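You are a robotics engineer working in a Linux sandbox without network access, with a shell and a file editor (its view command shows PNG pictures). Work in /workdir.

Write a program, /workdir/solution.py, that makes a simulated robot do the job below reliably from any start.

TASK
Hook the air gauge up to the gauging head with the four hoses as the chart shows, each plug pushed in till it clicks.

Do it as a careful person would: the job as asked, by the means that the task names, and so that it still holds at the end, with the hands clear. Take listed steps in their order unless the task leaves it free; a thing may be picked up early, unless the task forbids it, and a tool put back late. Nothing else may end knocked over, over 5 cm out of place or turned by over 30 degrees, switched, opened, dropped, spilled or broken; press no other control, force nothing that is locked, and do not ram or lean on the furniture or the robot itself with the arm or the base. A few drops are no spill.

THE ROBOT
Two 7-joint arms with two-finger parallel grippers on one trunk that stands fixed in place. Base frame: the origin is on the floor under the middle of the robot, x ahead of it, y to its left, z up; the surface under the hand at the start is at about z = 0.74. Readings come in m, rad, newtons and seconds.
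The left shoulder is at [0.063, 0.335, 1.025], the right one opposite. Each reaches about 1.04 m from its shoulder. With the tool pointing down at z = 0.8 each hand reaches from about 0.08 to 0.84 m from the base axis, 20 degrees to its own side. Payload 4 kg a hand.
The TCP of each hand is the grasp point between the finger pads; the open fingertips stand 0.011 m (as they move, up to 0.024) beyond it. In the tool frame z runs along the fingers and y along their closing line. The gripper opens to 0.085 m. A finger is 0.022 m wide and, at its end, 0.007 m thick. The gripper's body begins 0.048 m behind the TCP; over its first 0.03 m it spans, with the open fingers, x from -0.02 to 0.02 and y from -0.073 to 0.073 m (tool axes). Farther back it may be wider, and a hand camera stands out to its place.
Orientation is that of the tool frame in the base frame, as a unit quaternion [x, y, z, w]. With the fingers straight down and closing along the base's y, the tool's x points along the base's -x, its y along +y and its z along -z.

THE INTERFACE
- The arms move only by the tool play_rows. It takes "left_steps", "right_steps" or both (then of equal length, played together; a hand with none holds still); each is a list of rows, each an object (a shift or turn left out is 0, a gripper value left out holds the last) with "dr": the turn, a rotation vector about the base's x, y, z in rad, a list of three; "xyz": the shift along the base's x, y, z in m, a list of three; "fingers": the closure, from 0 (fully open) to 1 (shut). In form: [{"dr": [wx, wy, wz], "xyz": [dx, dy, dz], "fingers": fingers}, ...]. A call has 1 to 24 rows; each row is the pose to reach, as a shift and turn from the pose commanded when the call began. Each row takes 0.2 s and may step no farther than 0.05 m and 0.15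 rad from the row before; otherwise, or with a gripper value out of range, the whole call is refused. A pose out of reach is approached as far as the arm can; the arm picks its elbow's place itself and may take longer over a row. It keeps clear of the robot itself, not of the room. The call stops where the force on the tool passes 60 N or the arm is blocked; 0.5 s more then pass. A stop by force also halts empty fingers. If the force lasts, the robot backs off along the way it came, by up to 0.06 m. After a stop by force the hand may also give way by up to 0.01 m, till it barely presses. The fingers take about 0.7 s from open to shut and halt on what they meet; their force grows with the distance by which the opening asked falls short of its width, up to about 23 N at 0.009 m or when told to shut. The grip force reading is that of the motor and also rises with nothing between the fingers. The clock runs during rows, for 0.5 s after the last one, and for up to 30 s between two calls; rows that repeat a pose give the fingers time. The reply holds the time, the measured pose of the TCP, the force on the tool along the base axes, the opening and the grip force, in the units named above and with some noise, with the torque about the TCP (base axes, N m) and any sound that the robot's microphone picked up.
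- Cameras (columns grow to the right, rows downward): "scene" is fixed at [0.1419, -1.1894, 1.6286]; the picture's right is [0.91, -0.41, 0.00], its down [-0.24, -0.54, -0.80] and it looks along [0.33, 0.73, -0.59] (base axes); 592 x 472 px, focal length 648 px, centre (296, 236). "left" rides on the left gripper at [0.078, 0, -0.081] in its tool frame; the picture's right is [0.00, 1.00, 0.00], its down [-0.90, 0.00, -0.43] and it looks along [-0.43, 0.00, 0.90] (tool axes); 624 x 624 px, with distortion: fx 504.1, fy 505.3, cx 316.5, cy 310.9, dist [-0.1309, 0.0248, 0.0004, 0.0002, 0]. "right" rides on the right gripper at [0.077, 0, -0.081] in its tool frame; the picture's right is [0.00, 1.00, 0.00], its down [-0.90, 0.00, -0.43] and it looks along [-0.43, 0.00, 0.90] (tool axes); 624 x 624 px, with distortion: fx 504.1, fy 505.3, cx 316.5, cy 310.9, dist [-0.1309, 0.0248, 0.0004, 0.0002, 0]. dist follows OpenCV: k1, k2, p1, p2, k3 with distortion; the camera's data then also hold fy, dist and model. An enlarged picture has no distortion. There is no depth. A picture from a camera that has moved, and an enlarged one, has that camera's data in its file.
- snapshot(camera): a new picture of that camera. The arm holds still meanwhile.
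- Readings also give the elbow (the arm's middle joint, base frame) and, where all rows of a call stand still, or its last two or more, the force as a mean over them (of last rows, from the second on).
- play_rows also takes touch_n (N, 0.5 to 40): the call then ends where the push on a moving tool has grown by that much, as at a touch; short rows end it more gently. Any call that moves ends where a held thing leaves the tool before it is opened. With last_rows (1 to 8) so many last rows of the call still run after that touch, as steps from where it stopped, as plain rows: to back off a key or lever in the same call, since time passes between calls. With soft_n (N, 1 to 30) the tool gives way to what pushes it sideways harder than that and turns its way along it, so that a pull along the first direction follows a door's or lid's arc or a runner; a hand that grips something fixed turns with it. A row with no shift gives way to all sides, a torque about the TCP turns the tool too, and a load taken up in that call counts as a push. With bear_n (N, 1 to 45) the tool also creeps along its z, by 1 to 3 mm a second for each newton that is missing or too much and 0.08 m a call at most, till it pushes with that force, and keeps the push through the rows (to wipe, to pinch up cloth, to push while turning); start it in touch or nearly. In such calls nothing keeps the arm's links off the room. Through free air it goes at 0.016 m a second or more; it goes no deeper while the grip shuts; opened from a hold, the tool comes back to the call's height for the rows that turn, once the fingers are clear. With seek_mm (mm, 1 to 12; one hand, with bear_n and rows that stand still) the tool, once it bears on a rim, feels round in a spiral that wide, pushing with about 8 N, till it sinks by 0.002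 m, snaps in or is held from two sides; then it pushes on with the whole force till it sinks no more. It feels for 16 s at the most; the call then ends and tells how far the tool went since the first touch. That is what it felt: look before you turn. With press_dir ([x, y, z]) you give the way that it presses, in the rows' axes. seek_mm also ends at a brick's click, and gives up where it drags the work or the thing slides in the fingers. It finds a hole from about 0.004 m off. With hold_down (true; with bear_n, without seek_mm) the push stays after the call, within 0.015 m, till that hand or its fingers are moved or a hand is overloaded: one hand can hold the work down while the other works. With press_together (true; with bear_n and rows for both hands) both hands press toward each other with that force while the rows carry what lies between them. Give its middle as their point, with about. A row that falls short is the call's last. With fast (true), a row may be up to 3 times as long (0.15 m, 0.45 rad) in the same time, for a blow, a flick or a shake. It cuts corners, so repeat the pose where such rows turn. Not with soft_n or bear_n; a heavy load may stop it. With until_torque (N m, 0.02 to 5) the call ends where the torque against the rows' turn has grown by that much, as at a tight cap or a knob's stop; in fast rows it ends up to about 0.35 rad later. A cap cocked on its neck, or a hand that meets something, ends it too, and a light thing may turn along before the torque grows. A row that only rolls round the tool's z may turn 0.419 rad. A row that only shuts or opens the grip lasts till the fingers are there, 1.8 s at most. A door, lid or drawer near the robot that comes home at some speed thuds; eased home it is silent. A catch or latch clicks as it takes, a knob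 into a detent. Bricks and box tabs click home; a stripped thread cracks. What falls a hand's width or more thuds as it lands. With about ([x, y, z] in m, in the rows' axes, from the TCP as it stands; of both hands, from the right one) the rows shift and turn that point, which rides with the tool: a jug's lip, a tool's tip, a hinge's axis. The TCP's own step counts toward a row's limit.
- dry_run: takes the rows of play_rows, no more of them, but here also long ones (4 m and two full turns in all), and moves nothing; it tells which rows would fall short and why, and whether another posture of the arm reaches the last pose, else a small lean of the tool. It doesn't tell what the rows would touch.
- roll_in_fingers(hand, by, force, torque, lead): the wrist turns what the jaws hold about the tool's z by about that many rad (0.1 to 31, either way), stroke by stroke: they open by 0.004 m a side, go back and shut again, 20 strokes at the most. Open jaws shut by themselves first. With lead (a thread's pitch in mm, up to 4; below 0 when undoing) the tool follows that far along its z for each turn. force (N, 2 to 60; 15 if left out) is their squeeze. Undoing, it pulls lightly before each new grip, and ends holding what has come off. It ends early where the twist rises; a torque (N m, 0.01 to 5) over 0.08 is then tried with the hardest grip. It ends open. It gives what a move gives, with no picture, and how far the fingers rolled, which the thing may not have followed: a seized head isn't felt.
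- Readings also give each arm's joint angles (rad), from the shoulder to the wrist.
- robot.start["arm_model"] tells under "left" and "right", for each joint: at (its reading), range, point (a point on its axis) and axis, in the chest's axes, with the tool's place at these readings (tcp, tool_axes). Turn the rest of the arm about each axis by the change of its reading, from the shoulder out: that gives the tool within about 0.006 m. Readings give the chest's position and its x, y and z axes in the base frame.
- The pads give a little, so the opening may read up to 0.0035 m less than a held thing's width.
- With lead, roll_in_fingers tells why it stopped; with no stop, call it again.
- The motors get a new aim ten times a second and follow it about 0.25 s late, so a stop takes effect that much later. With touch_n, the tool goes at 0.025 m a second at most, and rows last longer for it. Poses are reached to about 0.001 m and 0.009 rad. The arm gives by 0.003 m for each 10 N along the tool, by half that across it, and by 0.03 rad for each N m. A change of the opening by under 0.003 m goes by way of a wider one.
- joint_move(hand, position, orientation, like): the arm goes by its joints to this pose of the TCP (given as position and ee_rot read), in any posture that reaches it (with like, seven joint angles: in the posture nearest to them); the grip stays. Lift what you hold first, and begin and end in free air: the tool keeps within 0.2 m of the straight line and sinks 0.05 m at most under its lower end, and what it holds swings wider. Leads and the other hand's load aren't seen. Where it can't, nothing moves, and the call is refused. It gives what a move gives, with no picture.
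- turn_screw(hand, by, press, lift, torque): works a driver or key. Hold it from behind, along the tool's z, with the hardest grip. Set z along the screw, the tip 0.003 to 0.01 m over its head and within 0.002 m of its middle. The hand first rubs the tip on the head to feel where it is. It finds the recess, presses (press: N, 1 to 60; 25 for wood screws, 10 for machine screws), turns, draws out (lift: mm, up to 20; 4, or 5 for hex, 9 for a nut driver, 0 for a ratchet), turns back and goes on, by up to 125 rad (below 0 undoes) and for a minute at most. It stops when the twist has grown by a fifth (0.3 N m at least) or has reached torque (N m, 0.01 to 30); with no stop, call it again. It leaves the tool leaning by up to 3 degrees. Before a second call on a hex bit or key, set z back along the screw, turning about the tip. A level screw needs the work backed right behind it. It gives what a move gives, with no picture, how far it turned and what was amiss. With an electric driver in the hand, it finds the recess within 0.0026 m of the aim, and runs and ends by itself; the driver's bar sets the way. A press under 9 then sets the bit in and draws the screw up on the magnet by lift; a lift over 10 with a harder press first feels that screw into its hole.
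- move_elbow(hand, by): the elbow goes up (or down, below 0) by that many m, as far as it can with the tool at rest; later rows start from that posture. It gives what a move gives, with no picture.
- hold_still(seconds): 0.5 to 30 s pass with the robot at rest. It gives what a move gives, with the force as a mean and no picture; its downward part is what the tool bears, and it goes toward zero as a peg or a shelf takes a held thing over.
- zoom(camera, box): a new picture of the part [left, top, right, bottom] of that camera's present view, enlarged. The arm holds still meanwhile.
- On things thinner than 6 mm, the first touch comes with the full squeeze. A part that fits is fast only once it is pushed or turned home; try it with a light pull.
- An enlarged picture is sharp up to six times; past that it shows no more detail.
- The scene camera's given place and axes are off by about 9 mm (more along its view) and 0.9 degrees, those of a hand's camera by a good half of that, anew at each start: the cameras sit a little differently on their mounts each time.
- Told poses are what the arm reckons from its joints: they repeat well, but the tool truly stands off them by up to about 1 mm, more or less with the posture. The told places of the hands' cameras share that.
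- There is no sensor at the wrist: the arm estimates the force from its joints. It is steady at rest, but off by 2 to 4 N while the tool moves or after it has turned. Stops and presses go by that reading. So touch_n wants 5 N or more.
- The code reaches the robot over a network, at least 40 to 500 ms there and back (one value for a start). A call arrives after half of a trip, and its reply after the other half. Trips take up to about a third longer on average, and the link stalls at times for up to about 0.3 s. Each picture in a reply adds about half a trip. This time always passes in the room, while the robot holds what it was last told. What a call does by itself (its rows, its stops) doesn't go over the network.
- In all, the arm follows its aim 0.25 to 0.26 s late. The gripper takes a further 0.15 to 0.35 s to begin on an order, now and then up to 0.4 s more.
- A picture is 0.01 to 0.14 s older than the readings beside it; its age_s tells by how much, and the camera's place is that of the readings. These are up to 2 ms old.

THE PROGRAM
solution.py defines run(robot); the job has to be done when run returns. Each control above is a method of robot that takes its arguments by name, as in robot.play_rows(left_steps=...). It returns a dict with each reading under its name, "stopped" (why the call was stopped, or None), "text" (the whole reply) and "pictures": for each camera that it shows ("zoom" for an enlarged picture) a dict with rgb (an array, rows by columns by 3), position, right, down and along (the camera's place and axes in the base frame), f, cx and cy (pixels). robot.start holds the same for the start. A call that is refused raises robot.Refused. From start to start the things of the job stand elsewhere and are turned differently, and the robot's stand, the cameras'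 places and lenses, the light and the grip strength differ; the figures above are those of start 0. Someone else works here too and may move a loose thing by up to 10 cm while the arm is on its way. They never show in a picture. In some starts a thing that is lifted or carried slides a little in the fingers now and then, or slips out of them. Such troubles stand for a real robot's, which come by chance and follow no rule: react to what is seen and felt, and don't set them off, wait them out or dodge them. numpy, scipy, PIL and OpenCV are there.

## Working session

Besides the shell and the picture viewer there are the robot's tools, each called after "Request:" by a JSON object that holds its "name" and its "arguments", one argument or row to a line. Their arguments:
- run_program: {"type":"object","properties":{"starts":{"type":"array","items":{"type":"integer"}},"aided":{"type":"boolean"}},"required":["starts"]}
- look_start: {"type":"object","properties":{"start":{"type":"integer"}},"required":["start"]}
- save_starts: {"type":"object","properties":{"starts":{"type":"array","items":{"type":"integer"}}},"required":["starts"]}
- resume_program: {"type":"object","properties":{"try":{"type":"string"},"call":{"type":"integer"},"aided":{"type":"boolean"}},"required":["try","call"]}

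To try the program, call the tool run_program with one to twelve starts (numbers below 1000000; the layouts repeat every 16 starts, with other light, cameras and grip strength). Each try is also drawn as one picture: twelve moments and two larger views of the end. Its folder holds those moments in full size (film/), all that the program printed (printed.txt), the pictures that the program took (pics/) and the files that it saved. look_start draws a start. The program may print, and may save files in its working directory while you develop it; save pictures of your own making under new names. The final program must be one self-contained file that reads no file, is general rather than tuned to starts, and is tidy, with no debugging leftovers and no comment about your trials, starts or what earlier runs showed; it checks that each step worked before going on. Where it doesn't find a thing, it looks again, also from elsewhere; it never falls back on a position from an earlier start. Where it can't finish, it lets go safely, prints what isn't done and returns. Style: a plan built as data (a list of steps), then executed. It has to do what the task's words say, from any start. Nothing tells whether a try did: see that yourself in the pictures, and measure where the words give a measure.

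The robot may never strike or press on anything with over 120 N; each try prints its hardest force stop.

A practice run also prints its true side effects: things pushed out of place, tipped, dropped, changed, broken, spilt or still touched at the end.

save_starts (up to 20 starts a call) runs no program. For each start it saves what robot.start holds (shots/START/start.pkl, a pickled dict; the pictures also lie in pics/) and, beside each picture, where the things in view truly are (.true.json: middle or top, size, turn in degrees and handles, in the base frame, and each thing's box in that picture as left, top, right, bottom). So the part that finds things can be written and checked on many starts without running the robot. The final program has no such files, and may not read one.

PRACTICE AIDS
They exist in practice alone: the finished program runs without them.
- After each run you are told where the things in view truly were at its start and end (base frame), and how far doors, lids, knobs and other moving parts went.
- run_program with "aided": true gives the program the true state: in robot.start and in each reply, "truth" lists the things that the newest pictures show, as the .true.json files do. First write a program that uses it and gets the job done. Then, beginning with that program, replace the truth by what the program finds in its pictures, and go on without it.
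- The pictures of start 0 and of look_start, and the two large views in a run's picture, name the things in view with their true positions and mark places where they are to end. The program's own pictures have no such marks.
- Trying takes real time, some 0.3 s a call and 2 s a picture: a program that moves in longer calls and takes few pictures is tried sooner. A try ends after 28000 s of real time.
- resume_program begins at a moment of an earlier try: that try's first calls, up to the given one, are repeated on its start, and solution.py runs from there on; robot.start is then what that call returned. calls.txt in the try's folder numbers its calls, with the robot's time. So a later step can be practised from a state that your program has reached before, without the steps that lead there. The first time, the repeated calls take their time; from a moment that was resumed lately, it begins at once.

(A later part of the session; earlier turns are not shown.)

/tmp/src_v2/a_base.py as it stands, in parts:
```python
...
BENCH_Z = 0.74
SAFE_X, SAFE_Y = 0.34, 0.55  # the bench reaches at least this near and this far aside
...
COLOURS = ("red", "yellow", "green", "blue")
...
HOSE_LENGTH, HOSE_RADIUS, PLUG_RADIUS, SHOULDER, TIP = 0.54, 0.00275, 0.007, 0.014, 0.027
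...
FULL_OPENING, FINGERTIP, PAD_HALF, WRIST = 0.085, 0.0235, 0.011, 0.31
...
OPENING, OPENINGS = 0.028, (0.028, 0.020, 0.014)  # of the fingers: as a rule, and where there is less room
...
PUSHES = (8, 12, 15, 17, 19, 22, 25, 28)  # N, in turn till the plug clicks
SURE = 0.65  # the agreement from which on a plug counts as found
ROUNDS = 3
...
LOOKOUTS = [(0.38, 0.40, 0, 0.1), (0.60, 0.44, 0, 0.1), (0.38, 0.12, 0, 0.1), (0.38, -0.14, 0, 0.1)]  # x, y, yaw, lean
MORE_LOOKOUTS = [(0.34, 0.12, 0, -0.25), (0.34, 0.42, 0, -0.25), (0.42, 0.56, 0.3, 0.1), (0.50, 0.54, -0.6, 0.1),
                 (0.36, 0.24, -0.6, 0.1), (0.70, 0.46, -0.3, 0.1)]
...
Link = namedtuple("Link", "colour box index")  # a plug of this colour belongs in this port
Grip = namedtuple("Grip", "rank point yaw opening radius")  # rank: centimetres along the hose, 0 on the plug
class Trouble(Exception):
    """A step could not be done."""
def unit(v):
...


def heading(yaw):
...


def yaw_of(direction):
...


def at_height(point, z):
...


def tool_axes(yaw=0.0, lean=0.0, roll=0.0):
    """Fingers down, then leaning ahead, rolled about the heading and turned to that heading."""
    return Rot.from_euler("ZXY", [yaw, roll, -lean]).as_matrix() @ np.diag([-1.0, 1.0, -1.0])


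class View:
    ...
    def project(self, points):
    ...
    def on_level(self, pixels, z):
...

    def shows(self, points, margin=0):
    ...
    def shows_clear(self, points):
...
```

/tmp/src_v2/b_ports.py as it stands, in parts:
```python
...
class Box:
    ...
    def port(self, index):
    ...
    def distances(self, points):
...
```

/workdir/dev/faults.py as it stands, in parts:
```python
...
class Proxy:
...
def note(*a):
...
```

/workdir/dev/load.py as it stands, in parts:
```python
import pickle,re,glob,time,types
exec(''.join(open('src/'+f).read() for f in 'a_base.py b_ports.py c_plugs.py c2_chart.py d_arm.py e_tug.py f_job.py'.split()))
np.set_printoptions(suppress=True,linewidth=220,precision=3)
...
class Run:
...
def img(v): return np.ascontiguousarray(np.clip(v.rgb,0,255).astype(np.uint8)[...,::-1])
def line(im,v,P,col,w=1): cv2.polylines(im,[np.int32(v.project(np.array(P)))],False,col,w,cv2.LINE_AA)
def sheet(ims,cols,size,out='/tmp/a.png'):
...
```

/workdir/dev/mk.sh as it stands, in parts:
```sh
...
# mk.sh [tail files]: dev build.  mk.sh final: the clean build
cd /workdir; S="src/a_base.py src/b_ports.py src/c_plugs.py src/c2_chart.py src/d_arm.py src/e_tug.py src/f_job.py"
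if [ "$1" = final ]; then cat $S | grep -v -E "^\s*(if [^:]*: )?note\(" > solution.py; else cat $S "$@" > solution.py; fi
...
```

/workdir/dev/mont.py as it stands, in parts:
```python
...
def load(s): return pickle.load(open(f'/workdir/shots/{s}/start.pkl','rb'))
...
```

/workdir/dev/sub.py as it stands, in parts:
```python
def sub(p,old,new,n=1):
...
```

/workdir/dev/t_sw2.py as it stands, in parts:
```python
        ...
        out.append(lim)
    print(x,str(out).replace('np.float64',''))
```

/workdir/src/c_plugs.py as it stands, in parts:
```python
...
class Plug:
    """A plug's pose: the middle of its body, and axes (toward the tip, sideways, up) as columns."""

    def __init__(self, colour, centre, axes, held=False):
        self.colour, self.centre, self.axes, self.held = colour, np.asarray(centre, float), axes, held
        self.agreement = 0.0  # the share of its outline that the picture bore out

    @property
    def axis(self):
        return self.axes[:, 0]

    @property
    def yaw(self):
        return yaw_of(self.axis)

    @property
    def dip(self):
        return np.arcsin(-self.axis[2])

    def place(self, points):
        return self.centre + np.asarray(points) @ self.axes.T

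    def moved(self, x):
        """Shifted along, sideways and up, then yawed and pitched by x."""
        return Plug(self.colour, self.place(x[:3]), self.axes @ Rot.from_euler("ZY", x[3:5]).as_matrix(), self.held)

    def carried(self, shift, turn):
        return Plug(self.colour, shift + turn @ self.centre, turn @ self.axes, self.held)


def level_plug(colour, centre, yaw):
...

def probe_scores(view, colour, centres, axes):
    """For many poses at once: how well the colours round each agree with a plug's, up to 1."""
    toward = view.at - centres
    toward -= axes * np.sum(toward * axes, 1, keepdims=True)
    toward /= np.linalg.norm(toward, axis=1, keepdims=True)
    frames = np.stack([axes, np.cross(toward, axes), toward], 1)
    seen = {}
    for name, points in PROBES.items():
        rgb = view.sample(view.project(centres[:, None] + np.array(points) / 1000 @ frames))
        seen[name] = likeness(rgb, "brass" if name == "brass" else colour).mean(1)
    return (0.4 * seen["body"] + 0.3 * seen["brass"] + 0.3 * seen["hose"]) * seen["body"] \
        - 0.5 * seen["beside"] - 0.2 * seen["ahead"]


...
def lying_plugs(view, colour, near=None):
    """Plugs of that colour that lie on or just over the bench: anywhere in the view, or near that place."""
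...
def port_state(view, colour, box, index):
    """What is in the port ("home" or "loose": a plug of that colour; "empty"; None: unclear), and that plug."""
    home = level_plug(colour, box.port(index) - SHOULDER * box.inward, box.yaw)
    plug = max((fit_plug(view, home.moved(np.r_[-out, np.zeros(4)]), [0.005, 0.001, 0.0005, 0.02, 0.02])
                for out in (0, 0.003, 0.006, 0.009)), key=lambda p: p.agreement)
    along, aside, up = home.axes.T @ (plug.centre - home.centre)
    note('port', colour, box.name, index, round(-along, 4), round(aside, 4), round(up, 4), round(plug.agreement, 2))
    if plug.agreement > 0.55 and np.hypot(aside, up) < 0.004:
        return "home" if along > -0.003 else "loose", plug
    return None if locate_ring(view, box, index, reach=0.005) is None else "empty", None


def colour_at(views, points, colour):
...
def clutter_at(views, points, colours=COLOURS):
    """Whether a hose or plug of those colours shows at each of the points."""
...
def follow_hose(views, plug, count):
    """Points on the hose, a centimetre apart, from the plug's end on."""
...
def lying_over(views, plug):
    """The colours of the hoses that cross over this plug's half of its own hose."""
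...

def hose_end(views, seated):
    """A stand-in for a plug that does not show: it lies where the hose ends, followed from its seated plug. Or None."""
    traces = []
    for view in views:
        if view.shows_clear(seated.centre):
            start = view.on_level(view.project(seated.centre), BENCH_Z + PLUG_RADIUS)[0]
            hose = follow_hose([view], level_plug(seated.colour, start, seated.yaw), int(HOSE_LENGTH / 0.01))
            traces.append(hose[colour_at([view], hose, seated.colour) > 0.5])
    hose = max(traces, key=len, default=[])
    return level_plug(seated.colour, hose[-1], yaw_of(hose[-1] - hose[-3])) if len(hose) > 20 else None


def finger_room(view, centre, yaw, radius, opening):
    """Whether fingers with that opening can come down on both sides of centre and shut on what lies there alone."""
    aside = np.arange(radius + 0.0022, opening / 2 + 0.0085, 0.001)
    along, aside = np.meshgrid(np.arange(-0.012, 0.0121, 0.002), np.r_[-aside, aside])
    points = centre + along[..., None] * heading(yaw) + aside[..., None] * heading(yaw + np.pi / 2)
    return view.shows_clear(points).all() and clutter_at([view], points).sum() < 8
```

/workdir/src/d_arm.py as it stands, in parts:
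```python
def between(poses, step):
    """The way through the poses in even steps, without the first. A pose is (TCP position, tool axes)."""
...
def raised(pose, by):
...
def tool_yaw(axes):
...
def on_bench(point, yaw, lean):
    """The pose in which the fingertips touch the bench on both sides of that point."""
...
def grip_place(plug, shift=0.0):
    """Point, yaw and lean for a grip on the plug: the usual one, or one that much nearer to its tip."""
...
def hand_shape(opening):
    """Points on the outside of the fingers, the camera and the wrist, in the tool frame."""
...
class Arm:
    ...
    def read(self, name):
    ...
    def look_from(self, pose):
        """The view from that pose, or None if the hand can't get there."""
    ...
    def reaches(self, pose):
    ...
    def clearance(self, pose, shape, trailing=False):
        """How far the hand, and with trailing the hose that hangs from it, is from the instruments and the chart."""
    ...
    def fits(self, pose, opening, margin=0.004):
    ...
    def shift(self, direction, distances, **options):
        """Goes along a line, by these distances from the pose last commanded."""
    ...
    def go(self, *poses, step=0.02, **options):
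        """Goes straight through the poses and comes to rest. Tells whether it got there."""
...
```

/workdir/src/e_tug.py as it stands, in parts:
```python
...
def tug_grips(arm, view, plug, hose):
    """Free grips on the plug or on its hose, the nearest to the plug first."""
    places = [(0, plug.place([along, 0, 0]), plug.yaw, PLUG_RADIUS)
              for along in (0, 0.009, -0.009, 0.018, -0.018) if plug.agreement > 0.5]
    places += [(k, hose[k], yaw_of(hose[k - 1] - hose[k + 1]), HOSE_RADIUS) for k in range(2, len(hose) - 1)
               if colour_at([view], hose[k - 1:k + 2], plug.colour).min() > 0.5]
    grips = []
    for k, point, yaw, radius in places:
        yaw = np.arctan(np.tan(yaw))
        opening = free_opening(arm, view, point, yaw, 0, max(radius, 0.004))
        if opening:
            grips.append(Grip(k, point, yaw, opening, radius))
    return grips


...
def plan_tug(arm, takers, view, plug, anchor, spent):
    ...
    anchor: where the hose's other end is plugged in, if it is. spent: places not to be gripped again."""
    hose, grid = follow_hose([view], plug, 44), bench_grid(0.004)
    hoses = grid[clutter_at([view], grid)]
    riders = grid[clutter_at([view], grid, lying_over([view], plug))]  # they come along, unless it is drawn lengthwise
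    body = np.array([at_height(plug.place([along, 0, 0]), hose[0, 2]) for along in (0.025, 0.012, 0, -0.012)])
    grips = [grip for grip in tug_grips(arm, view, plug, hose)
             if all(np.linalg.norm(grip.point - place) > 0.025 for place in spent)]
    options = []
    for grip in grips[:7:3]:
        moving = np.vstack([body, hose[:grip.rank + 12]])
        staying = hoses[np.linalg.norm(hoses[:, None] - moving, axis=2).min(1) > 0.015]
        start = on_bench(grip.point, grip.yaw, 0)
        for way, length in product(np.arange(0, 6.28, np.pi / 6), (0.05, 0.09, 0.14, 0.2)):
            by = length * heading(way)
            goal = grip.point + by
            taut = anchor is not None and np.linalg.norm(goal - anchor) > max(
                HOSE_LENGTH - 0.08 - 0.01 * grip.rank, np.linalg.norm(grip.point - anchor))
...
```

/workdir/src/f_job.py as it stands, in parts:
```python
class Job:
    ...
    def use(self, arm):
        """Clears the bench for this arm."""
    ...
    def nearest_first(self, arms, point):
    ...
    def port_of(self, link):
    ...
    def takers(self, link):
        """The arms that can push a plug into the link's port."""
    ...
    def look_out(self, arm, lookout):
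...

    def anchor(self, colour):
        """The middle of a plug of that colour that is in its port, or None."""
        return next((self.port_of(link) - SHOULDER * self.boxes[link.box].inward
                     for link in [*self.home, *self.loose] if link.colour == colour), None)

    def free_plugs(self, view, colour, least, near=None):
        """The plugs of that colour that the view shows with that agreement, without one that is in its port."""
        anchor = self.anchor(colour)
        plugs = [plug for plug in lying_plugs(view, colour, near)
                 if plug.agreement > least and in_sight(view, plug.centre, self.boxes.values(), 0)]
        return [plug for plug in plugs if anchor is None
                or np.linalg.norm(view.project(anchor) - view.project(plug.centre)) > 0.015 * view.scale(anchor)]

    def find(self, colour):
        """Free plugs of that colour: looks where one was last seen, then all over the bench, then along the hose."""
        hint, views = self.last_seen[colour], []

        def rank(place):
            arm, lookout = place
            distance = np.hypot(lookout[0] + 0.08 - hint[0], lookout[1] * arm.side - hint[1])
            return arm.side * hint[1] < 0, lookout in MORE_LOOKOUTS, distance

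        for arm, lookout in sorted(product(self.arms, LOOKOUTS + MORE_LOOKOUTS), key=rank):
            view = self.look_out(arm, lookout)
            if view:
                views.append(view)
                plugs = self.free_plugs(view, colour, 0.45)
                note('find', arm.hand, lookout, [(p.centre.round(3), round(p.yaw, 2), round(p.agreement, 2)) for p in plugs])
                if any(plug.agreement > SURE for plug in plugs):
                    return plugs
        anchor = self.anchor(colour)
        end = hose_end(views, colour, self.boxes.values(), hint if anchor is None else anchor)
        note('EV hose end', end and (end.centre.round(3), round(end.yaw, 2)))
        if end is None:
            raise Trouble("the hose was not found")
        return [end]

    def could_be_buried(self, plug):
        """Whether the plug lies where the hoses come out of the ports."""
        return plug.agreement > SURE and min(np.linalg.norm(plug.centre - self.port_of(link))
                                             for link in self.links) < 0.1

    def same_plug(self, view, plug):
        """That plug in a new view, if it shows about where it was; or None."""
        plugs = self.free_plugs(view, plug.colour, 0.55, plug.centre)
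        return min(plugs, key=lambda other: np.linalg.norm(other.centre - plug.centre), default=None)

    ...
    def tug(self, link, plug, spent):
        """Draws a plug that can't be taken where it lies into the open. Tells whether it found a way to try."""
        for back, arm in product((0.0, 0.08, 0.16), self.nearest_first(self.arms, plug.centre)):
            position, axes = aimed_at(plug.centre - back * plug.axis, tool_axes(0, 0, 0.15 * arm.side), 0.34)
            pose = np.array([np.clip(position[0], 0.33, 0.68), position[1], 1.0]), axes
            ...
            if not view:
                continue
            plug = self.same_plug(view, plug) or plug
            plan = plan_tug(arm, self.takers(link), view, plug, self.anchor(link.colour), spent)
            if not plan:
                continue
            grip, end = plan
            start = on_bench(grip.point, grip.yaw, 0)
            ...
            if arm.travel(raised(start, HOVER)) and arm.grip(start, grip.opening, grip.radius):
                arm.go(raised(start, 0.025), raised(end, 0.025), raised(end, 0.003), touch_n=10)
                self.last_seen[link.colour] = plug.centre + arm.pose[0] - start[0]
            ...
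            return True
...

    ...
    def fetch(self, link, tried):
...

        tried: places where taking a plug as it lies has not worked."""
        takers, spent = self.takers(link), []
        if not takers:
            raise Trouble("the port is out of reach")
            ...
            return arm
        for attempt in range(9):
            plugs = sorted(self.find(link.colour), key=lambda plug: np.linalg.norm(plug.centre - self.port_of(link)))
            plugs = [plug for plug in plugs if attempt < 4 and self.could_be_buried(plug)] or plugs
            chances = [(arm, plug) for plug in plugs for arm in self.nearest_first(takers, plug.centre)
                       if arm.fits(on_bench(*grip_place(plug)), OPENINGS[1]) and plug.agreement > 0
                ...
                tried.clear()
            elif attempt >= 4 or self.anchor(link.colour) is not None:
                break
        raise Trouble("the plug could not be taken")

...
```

View /tmp/a.png

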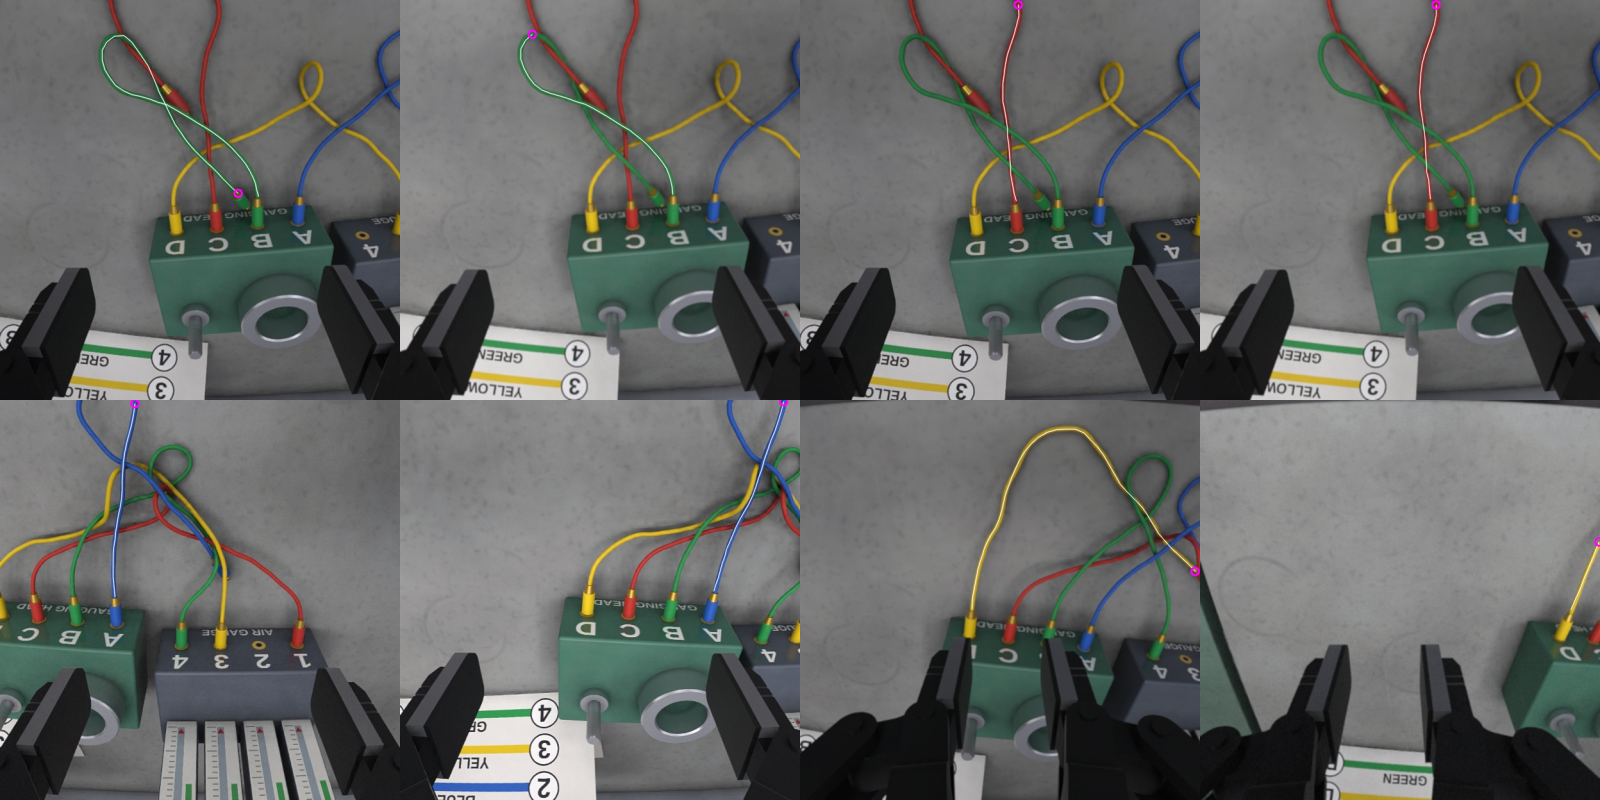

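```bash
cd /workdir; python - <<'E'
exec(open('/workdir/dev/sub.py').read())
s=open('src/c_plugs.py').read()
a=s.index('def hose_end'); b=s.index('def finger_room')
s=s[:a]+'''def hose_end(view, seated):
    """A stand-in for a plug that does not show: it lies where the hose ends, followed from its seated plug. Or None."""
    start = level_plug(seated.colour, view.on_level(view.project(seated.centre), BENCH_Z + PLUG_RADIUS)[0], seated.yaw)
    hose = follow_hose([view], start, int(HOSE_LENGTH / 0.01))
    hose = hose[colour_at([view], hose, seated.colour) > 0.5]
    return level_plug(seated.colour, hose[-1], yaw_of(hose[-1] - hose[-3])) if len(hose) > 20 else None


'''+s[b:]
open('src/c_plugs.py','w').write(s)
sub('c_plugs.py','''def probe_scores(''','''def seated_plug(colour, box, index):
    return level_plug(colour, box.port(index) - SHOULDER * box.inward, box.yaw)


def probe_scores(''')
sub('c_plugs.py','home = level_plug(colour, box.port(index) - SHOULDER * box.inward, box.yaw)','home = seated_plug(colour, box, index)')
sub('c_plugs.py','''def finger_room(view, centre, yaw, radius, opening):
    """Whether fingers with that opening can come down on both sides of centre and shut on what lies there alone."""
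    aside = np.arange(radius + 0.0022, opening / 2 + 0.0085, 0.001)
    along, aside = np.meshgrid(np.arange(-0.012, 0.0121, 0.002), np.r_[-aside, aside])
''','''def finger_room(view, centre, yaw, radius, opening, margin):
    """Whether fingers with that opening can come down on both sides of centre and shut on what lies there alone."""
    aside = np.arange(radius + 0.0022, opening / 2 + 0.007 + margin, 0.001)
    along, aside = np.meshgrid(np.linspace(-1, 1, 13) * (PAD_HALF + margin), np.r_[-aside, aside])
''')
open('src/e_tug.py','w').write('''

def free_opening(arm, view, point, yaw, lean, radius, margin=0.0012):
    """The widest opening with which the fingers can come down round a thing of that radius there, or None."""
    return next((opening for opening in OPENINGS if opening > 2 * radius + 0.005
                 and arm.fits(on_bench(point, yaw, lean), opening)
                 and finger_room(view, point, yaw, radius, opening, margin)), None)


def tug_grips(arm, view, plug, hose, spent):
    """Free grips on the plug or on its hose, not at the spent places; the nearest to the plug and roomiest first."""
    places = [(0, plug.place([along, 0, 0]), plug.yaw, radius) for along, radius in TUG_PLACES if plug.agreement > 0.5]
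    places += [(k, hose[k], yaw_of(hose[k - 1] - hose[k + 1]), HOSE_RADIUS) for k in range(2, len(hose) - 1)
               if colour_at([view], hose[k - 1:k + 2], plug.colour).min() > 0.5]
    grips = []
    for rank, point, yaw, radius in places:
        if gaps(np.reshape(spent, (-1, 3)), point).min(initial=1.0) < (0.025 if rank else 0.008):
            continue
        yaw = np.arctan(np.tan(yaw))
        roomy, tight = (free_opening(arm, view, point, yaw, 0, max(radius, 0.004), margin) for margin in (0.004, 0.001))
        if tight:
            grips.append((rank + 6 * (roomy is None), Grip(rank, point, yaw, roomy or tight, radius)))
    return [grip for _, grip in sorted(grips, key=lambda pair: pair[0])]


def dragged(chain, by):
    """Where a limp chain of points comes to lie when its last point is drawn by that shift."""
    chain = np.array(chain)
    lengths = np.linalg.norm(np.diff(chain, axis=0), axis=1)
    for _ in range(12):
        chain[-1] += by / 12
        for k in reversed(range(len(lengths))):
            chain[k] = chain[k + 1] + lengths[k] * unit(chain[k] - chain[k + 1])
    return chain


def hose_points(view, colours):
    """Points of the bench where a hose or plug of those colours shows."""
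    x, y = np.meshgrid(np.arange(0.15, 0.9, 0.004), np.arange(-0.7, 0.7, 0.004))
    grid = np.stack([x, y, np.full_like(x, BENCH_Z)], -1)
    return grid[clutter_at([view], grid, colours)]


def openness(takers, view, clutter, plug):
    """Up to 1: how freely one of those arms could take the plug if it lay there."""
    pose, shape = on_bench(*grip_place(plug)), hand_shape(OPENING)
    reach = max((min(arm.clearance(pose, shape) / 0.03, (2.1 - abs(arm.side * plug.yaw + 0.35)) / 0.8)
                 for arm in takers if arm.reaches(pose)), default=0.0)
    room = gaps(clutter, plug.centre).min(initial=1.0) / 0.045
    edge = min(plug.centre[0] - SAFE_X, SAFE_Y - abs(plug.centre[1])) / 0.07
    return min(reach, room, edge, 1.0 if view.shows_clear(plug.centre) else 0.7)


def plan_tug(arm, takers, view, plug, seated, spent):
    """A grip, a lift and the pose to draw it to, so that the plug comes to lie where a taker gets at it; or None.

    seated: by colour, a plug that is in its port. Those hoses stand off the bench, so the hand passes over them."""
    hose, anchor = follow_hose([view], plug, 44), seated.get(plug.colour)
    body = np.array([at_height(plug.place([along, 0, 0]), hose[0, 2]) for along in (0.025, 0.012, 0, -0.012)])
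    riders = hose_points(view, lying_over([view], plug))  # they come along, unless the hose is drawn lengthwise
    grips, options = tug_grips(arm, view, plug, hose, spent), []
    for grip in grips[:7:3]:
        moving = np.vstack([body, hose[:grip.rank + 12]])
        staying, standing = (points[gaps(points, moving) > 0.015]
                             for points in (hose_points(view, COLOURS), hose_points(view, seated)))
        start = on_bench(grip.point, grip.yaw, 0)
        for way, length in product(np.arange(0, 6.28, np.pi / 6), (0.05, 0.09, 0.14, 0.2)):
            by = length * heading(way)
            goal, path = grip.point + by, np.linspace(grip.point, grip.point + by, 12)
            if goal[0] < min(SAFE_X, grip.point[0]) or anchor and np.linalg.norm(goal - anchor.centre) > max(
                    HOSE_LENGTH - 0.08 - 0.01 * grip.rank, np.linalg.norm(grip.point - anchor.centre)):
                continue
            clutter = np.vstack([staying, riders + by - plug.axis * (by @ plug.axis)])
            limp = dragged(np.vstack([body[2], hose[:grip.rank + 1]]), by)
            if_limp = openness(takers, view, clutter, level_plug(plug.colour, limp[0], yaw_of(limp[0] - limp[1])))
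            snags = np.any(gaps(staying, path[2:]) < 0.012)
            lift = 0.08 if np.any(gaps(standing, path) < 0.06) else 0.025
            for turn in (0, -0.7, 0.7, -1.4, 1.4) if grip.rank < 4 else (0, -0.7, 0.7):
                end = on_bench(goal, grip.yaw + turn, 0)
                if all(arm.fits(pose, grip.opening) for pose in between([start, end], 0.05)):
                    spin = Rot.from_euler("z", turn).as_matrix()
                    if_stiff = openness(takers, view, clutter, plug.carried(goal - spin @ grip.point, spin))
                    outlook = [if_stiff] * (grip.rank < 16) + [if_limp] * (grip.rank >= 4)
                    cost = 1.5 * length + 0.25 * abs(turn) + 0.04 * grip.rank + 0.3 * snags + 0.03 * grips.index(grip)
                    options.append((2 * np.mean(outlook) + min(outlook) - cost, grip, lift, end))
    best = max(options, key=lambda option: option[0], default=None)
    note('tug', len(hose), [g.rank for g in grips[:8]], plug.centre.round(3), round(plug.yaw, 2), best and (round(best[0], 2), best[1].rank, best[1].point.round(3), best[1].opening, best[1].radius, best[2], (best[3][0] - best[1].point).round(3)[:2], round(tool_yaw(best[3][1]) - best[1].yaw, 2)))
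    return best and best[1:]
''')
sub('e_tug.py','for grip in grips[:7:3]:','for order, grip in enumerate(grips[:7:3]):')
sub('e_tug.py','0.03 * grips.index(grip)','0.1 * order')
sub('a_base.py','''def tool_axes(''','''def gaps(points, others):
    """For each point, how far the nearest of the others is, seen from above."""
    return np.linalg.norm(points[:, None, :2] - np.reshape(others, (-1, 3))[:, :2], axis=2).min(1)


def tool_axes(''')
sub('a_base.py','''AIMS = ''','''TUG_PLACES = [(0.009 * k, PLUG_RADIUS) for k in (0, 1, -1, 2, -2)] + [(0.028, 0.0032)]  # along a plug, radius there
AIMS = ''')
sub('f_job.py','''    def anchor(self, colour):
        """The middle of a plug of that colour that is in its port, or None."""
        return next((self.port_of(link) - SHOULDER * self.boxes[link.box].inward
                     for link in [*self.home, *self.loose] if link.colour == colour), None)
''','''    @property
    def seated(self):
        """For each colour that has one, a plug that is in its port."""
        return {link.colour: seated_plug(link.colour, self.boxes[link.box], link.index)
                for link in [*self.home, *self.loose]}
''')
s=open('src/f_job.py').read()
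a=s.index('    def free_plugs'); b=s.index('    def could_be_buried')
s=s[:a]+'''    def free_plugs(self, view, colour, least, near=None):
        """The plugs of that colour that the view shows with that agreement, without one that is in its port."""
        def is_free(plug):
            sight = np.linspace(plug.centre, view.at, 200)
            return all(box.distances(sight).min() > 0 for box in self.boxes.values()) and not (
                seated and np.linalg.norm(sight - seated.centre, axis=1).min() < 0.015)

        seated = self.seated.get(colour)
        return [plug for plug in lying_plugs(view, colour, near) if plug.agreement > least and is_free(plug)]

    def find(self, colour):
        """Free plugs of that colour: looks where one was last seen, then all over the bench, then along the hose."""
        def rank(place):
            arm, lookout = place
            distance = np.hypot(lookout[0] + 0.08 - hint[0], lookout[1] * arm.side - hint[1])
            return arm.side * hint[1] < 0, lookout in MORE_LOOKOUTS, distance

        hint, glimpses = self.last_seen[colour], []
        for arm, lookout in sorted(product(self.arms, LOOKOUTS + MORE_LOOKOUTS), key=rank):
            view = self.look_out(arm, lookout)
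            plugs = self.free_plugs(view, colour, LIKELY) if view else []
            note('find', arm.hand, lookout, [(p.centre.round(3), round(p.yaw, 2), round(p.agreement, 2)) for p in plugs])
            if any(plug.agreement > SURE for plug in plugs):
                return plugs
            glimpses += plugs
            if len(glimpses) > 1 and gaps(glimpses[-1].centre[None], [p.centre for p in glimpses[:-1]]) < 0.015:
                return glimpses[-1:]
        seated = self.seated.get(colour)
        if seated and not glimpses:
            arm = self.use(self.nearest_first(self.arms, seated.centre)[0])
            view = arm.look_from((np.array([0.38, seated.centre[1], 1.17]), tool_axes(0, -0.1)))
            glimpses = [plug for plug in [view and hose_end(view, seated)] if plug]
            note('EV hose end', [(end.centre.round(3), round(end.yaw, 2)) for end in glimpses])
        if not glimpses:
            raise Trouble("the plug was not found")
        return glimpses

'''+s[b:]
open('src/f_job.py','w').write(s)
sub('a_base.py','''SURE = 0.65  # the agreement from which on a plug counts as found''','''SURE, LIKELY = 0.65, 0.52  # the agreement from which on a plug counts as found: in one view, in two''')
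sub('f_job.py','self.free_plugs(view, plug.colour, 0.55, plug.centre)','self.free_plugs(view, plug.colour, LIKELY, plug.centre)')
sub('e_tug.py','if plug.agreement > 0.5]','if plug.agreement > 0]')
sub('f_job.py','self.anchor(link.colour), spent)','self.seated, spent)')
sub('f_job.py','grip, end = plan','grip, lift, end = plan')
sub('f_job.py','arm.go(raised(start, 0.025), raised(end, 0.025), raised(end, 0.003), touch_n=10)','arm.go(raised(start, lift), raised(end, lift), raised(end, 0.003), touch_n=8)')
sub('f_job.py','''        takers, spent = self.takers(link), []
''','''        takers, spent, thorough = self.takers(link), [], True
''')
sub('f_job.py','''        for attempt in range(9):
            plugs = sorted(self.find(link.colour), key=lambda plug: np.linalg.norm(plug.centre - self.port_of(link)))
            plugs = [plug for plug in plugs if attempt < 4 and self.could_be_buried(plug)] or plugs
''','''        for attempt in range(10):
            found = sorted(self.find(link.colour), key=lambda plug: np.linalg.norm(plug.centre - self.port_of(link)))
            plugs = [plug for plug in found if thorough and attempt < 5 and self.could_be_buried(plug)] or found
''')
sub('f_job.py','''            elif attempt >= 4 or self.anchor(link.colour) is not None:
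                break
''','''            elif len(plugs) < len(found):
                thorough = False
            else:
                break
''')
E
cat >> dev/proxy.py <<'E'
_call=Proxy.__getattr__
def _guard(s,name):
    if s.t>2200: raise SystemError('too long')
    return _call(s,name)
Proxy.__getattr__=_guard
E
cat dev/proxy.py dev/faults_tail.py > dev/faults.py; dev/mk.sh dev/proxy.py; awk 'length>120' src/*.py | grep -v "note("
cat > dev/t_tug2.py <<'E'
exec(open('dev/load.py').read())
CH={'red':(0,2),'blue':(1,0),'yellow':(2,3),'green':(3,1)}
def LK(s): return [Link(c,'gauge',CH[c][0]) for c in CH if str(CH[c][0]+1) in s]+[Link(c,'head',CH[c][1]) for c in CH if 'ABCD'[CH[c][1]] in s]
cases=[('017_start40',330,'23ACD','1',0.51),('017_start40',397,'23ACD','1',0.51),('017_start40',541,'23ABCD','1',0.38),('013_start24',223,'23ACD','1',0.5),('017_start39',338,'124ABC','3',0.53),('017_start43',283,'13BCD','4',0.55),('014_start36',578,'124ABCD','3',0.5),('014_start40',346,'123ABCD','4',0.5)]
ims=[];R=None
for name,c,done,link,x in cases:
    if R is None or R.name!=name: R=None; R=Run(name)
    job=R.job; job.home=set(LK(done)); link=LK(link)[0]; arm,v=R.view(c); col=link.colour
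    plugs=sorted(job.free_plugs(v,col,LIKELY),key=lambda p:abs(p.centre[0]-x)); print(name,c,[(p.centre,round(p.yaw,2),round(p.agreement,2)) for p in plugs])
    im=img(v)
    if plugs:
        t0=time.time(); plan=plan_tug(arm,job.takers(link),v,plugs[0],job.seated,[]); print('   t',round(time.time()-t0,1))
        if plan:
            g,lift,end=plan; goal=at_height(end[0],g.point[2]); line(im,v,[g.point,goal],(255,255,255),2)
            spin=Rot.from_euler('z',tool_yaw(end[1])-g.yaw).as_matrix(); q=plugs[0].carried(goal-spin@g.point,spin)
            line(im,v,[q.place([-0.02,0,0]),q.place([0.027,0,0])],(255,255,0),6)
    ims.append(im)
sheet(ims,4,400)
E
python dev/t_tug2.py | sed 's/np.float64//g; s/array//g' | cut -c1-200
```

```text
017_start40 330 [(([ 0.511, -0.284,  0.747]), (0.02), (0.98))]
tug 18 [0, 0, 0, 10, 11, 12, 13, 14] [ 0.511 -0.284  0.747] 0.02 ((2.29), 0, ([ 0.52 , -0.284,  0.747]), 0.02, 0.007, 0.025, ([0.043, 0.025]), (0.7))
   t 6.8
017_start40 397 [(([ 0.47 , -0.314,  0.747]), (0.12), (0.97))]
tug 18 [0, 0, 8, 9, 10, 11, 12] [ 0.47  -0.314  0.747] 0.12 ((2.02), 0, ([ 0.498, -0.311,  0.745]), 0.02, 0.0032, 0.025, ([0.043, 0.025]), (0.0))
   t 6.5
017_start40 541 [(([ 0.383, -0.148,  0.747]), (0.67), (0.7))]
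tug 44 [2, 8, 22, 23, 24, 25, 26, 27] [ 0.383 -0.148  0.747] 0.67 ((1.57), 2, ([ 0.348, -0.177,  0.743]), 0.028, 0.00275, 0.08, ([ 0.07 , -0.121]), (0.7))
   t 5.2
013_start24 223 [(([ 0.509, -0.284,  0.747]), (-0.01), (0.97))]
tug 18 [0, 0, 0, 10, 11, 12, 13, 14] [ 0.509 -0.284  0.747] -0.01 ((2.79), 0, ([ 0.527, -0.284,  0.746]), 0.028, 0.007, 0.025, ([0.05, 0.  ]), (0.0))
   t 4.0
017_start39 338 [(([0.536, 0.093, 0.751]), (-0.28), (0.93)), (([0.469, 0.277, 0.747]), (0.51), (0.97))]
tug 21 [0, 0, 6, 7, 8, 9, 10, 11] [0.536 0.093 0.751] -0.28 ((2.49), 0, ([0.528, 0.095, 0.755]), 0.028, 0.007, 0.08, ([-0.07 ,  0.121]), (-0.0))
   t 3.7
017_start43 283 [(([ 0.553, -0.063,  0.751]), (0.68), (0.96))]
tug 23 [2, 3, 4, 5, 13, 14, 15, 16] [ 0.553 -0.063  0.751] 0.68 ((2.32), 2, ([ 0.525, -0.096,  0.743]), 0.028, 0.00275, 0.08, ([-0.1  , -0.173]), (0.0))
   t 4.6
014_start36 578 [(([0.494, 0.13 , 0.747]), (0.87), (0.67))]
tug 26 [20] [0.494 0.13  0.747] 0.87 ((0.39), 20, ([ 0.327, -0.02 ,  0.743]), 0.028, 0.00275, 0.08, ([ 0.  , -0.09]), (0.0))
   t 0.8
014_start40 346 [(([ 0.504, -0.124,  0.747]), (-0.98), (0.68))]
tug 44 [27, 28, 29, 30, 31, 32, 33] [ 0.504 -0.124  0.747] -0.98 ((-0.73), 27, ([0.322, 0.055, 0.743]), 0.028, 0.00275, 0.08, ([ 0.  , -0.14]), (0.0))
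   t 2.4
```

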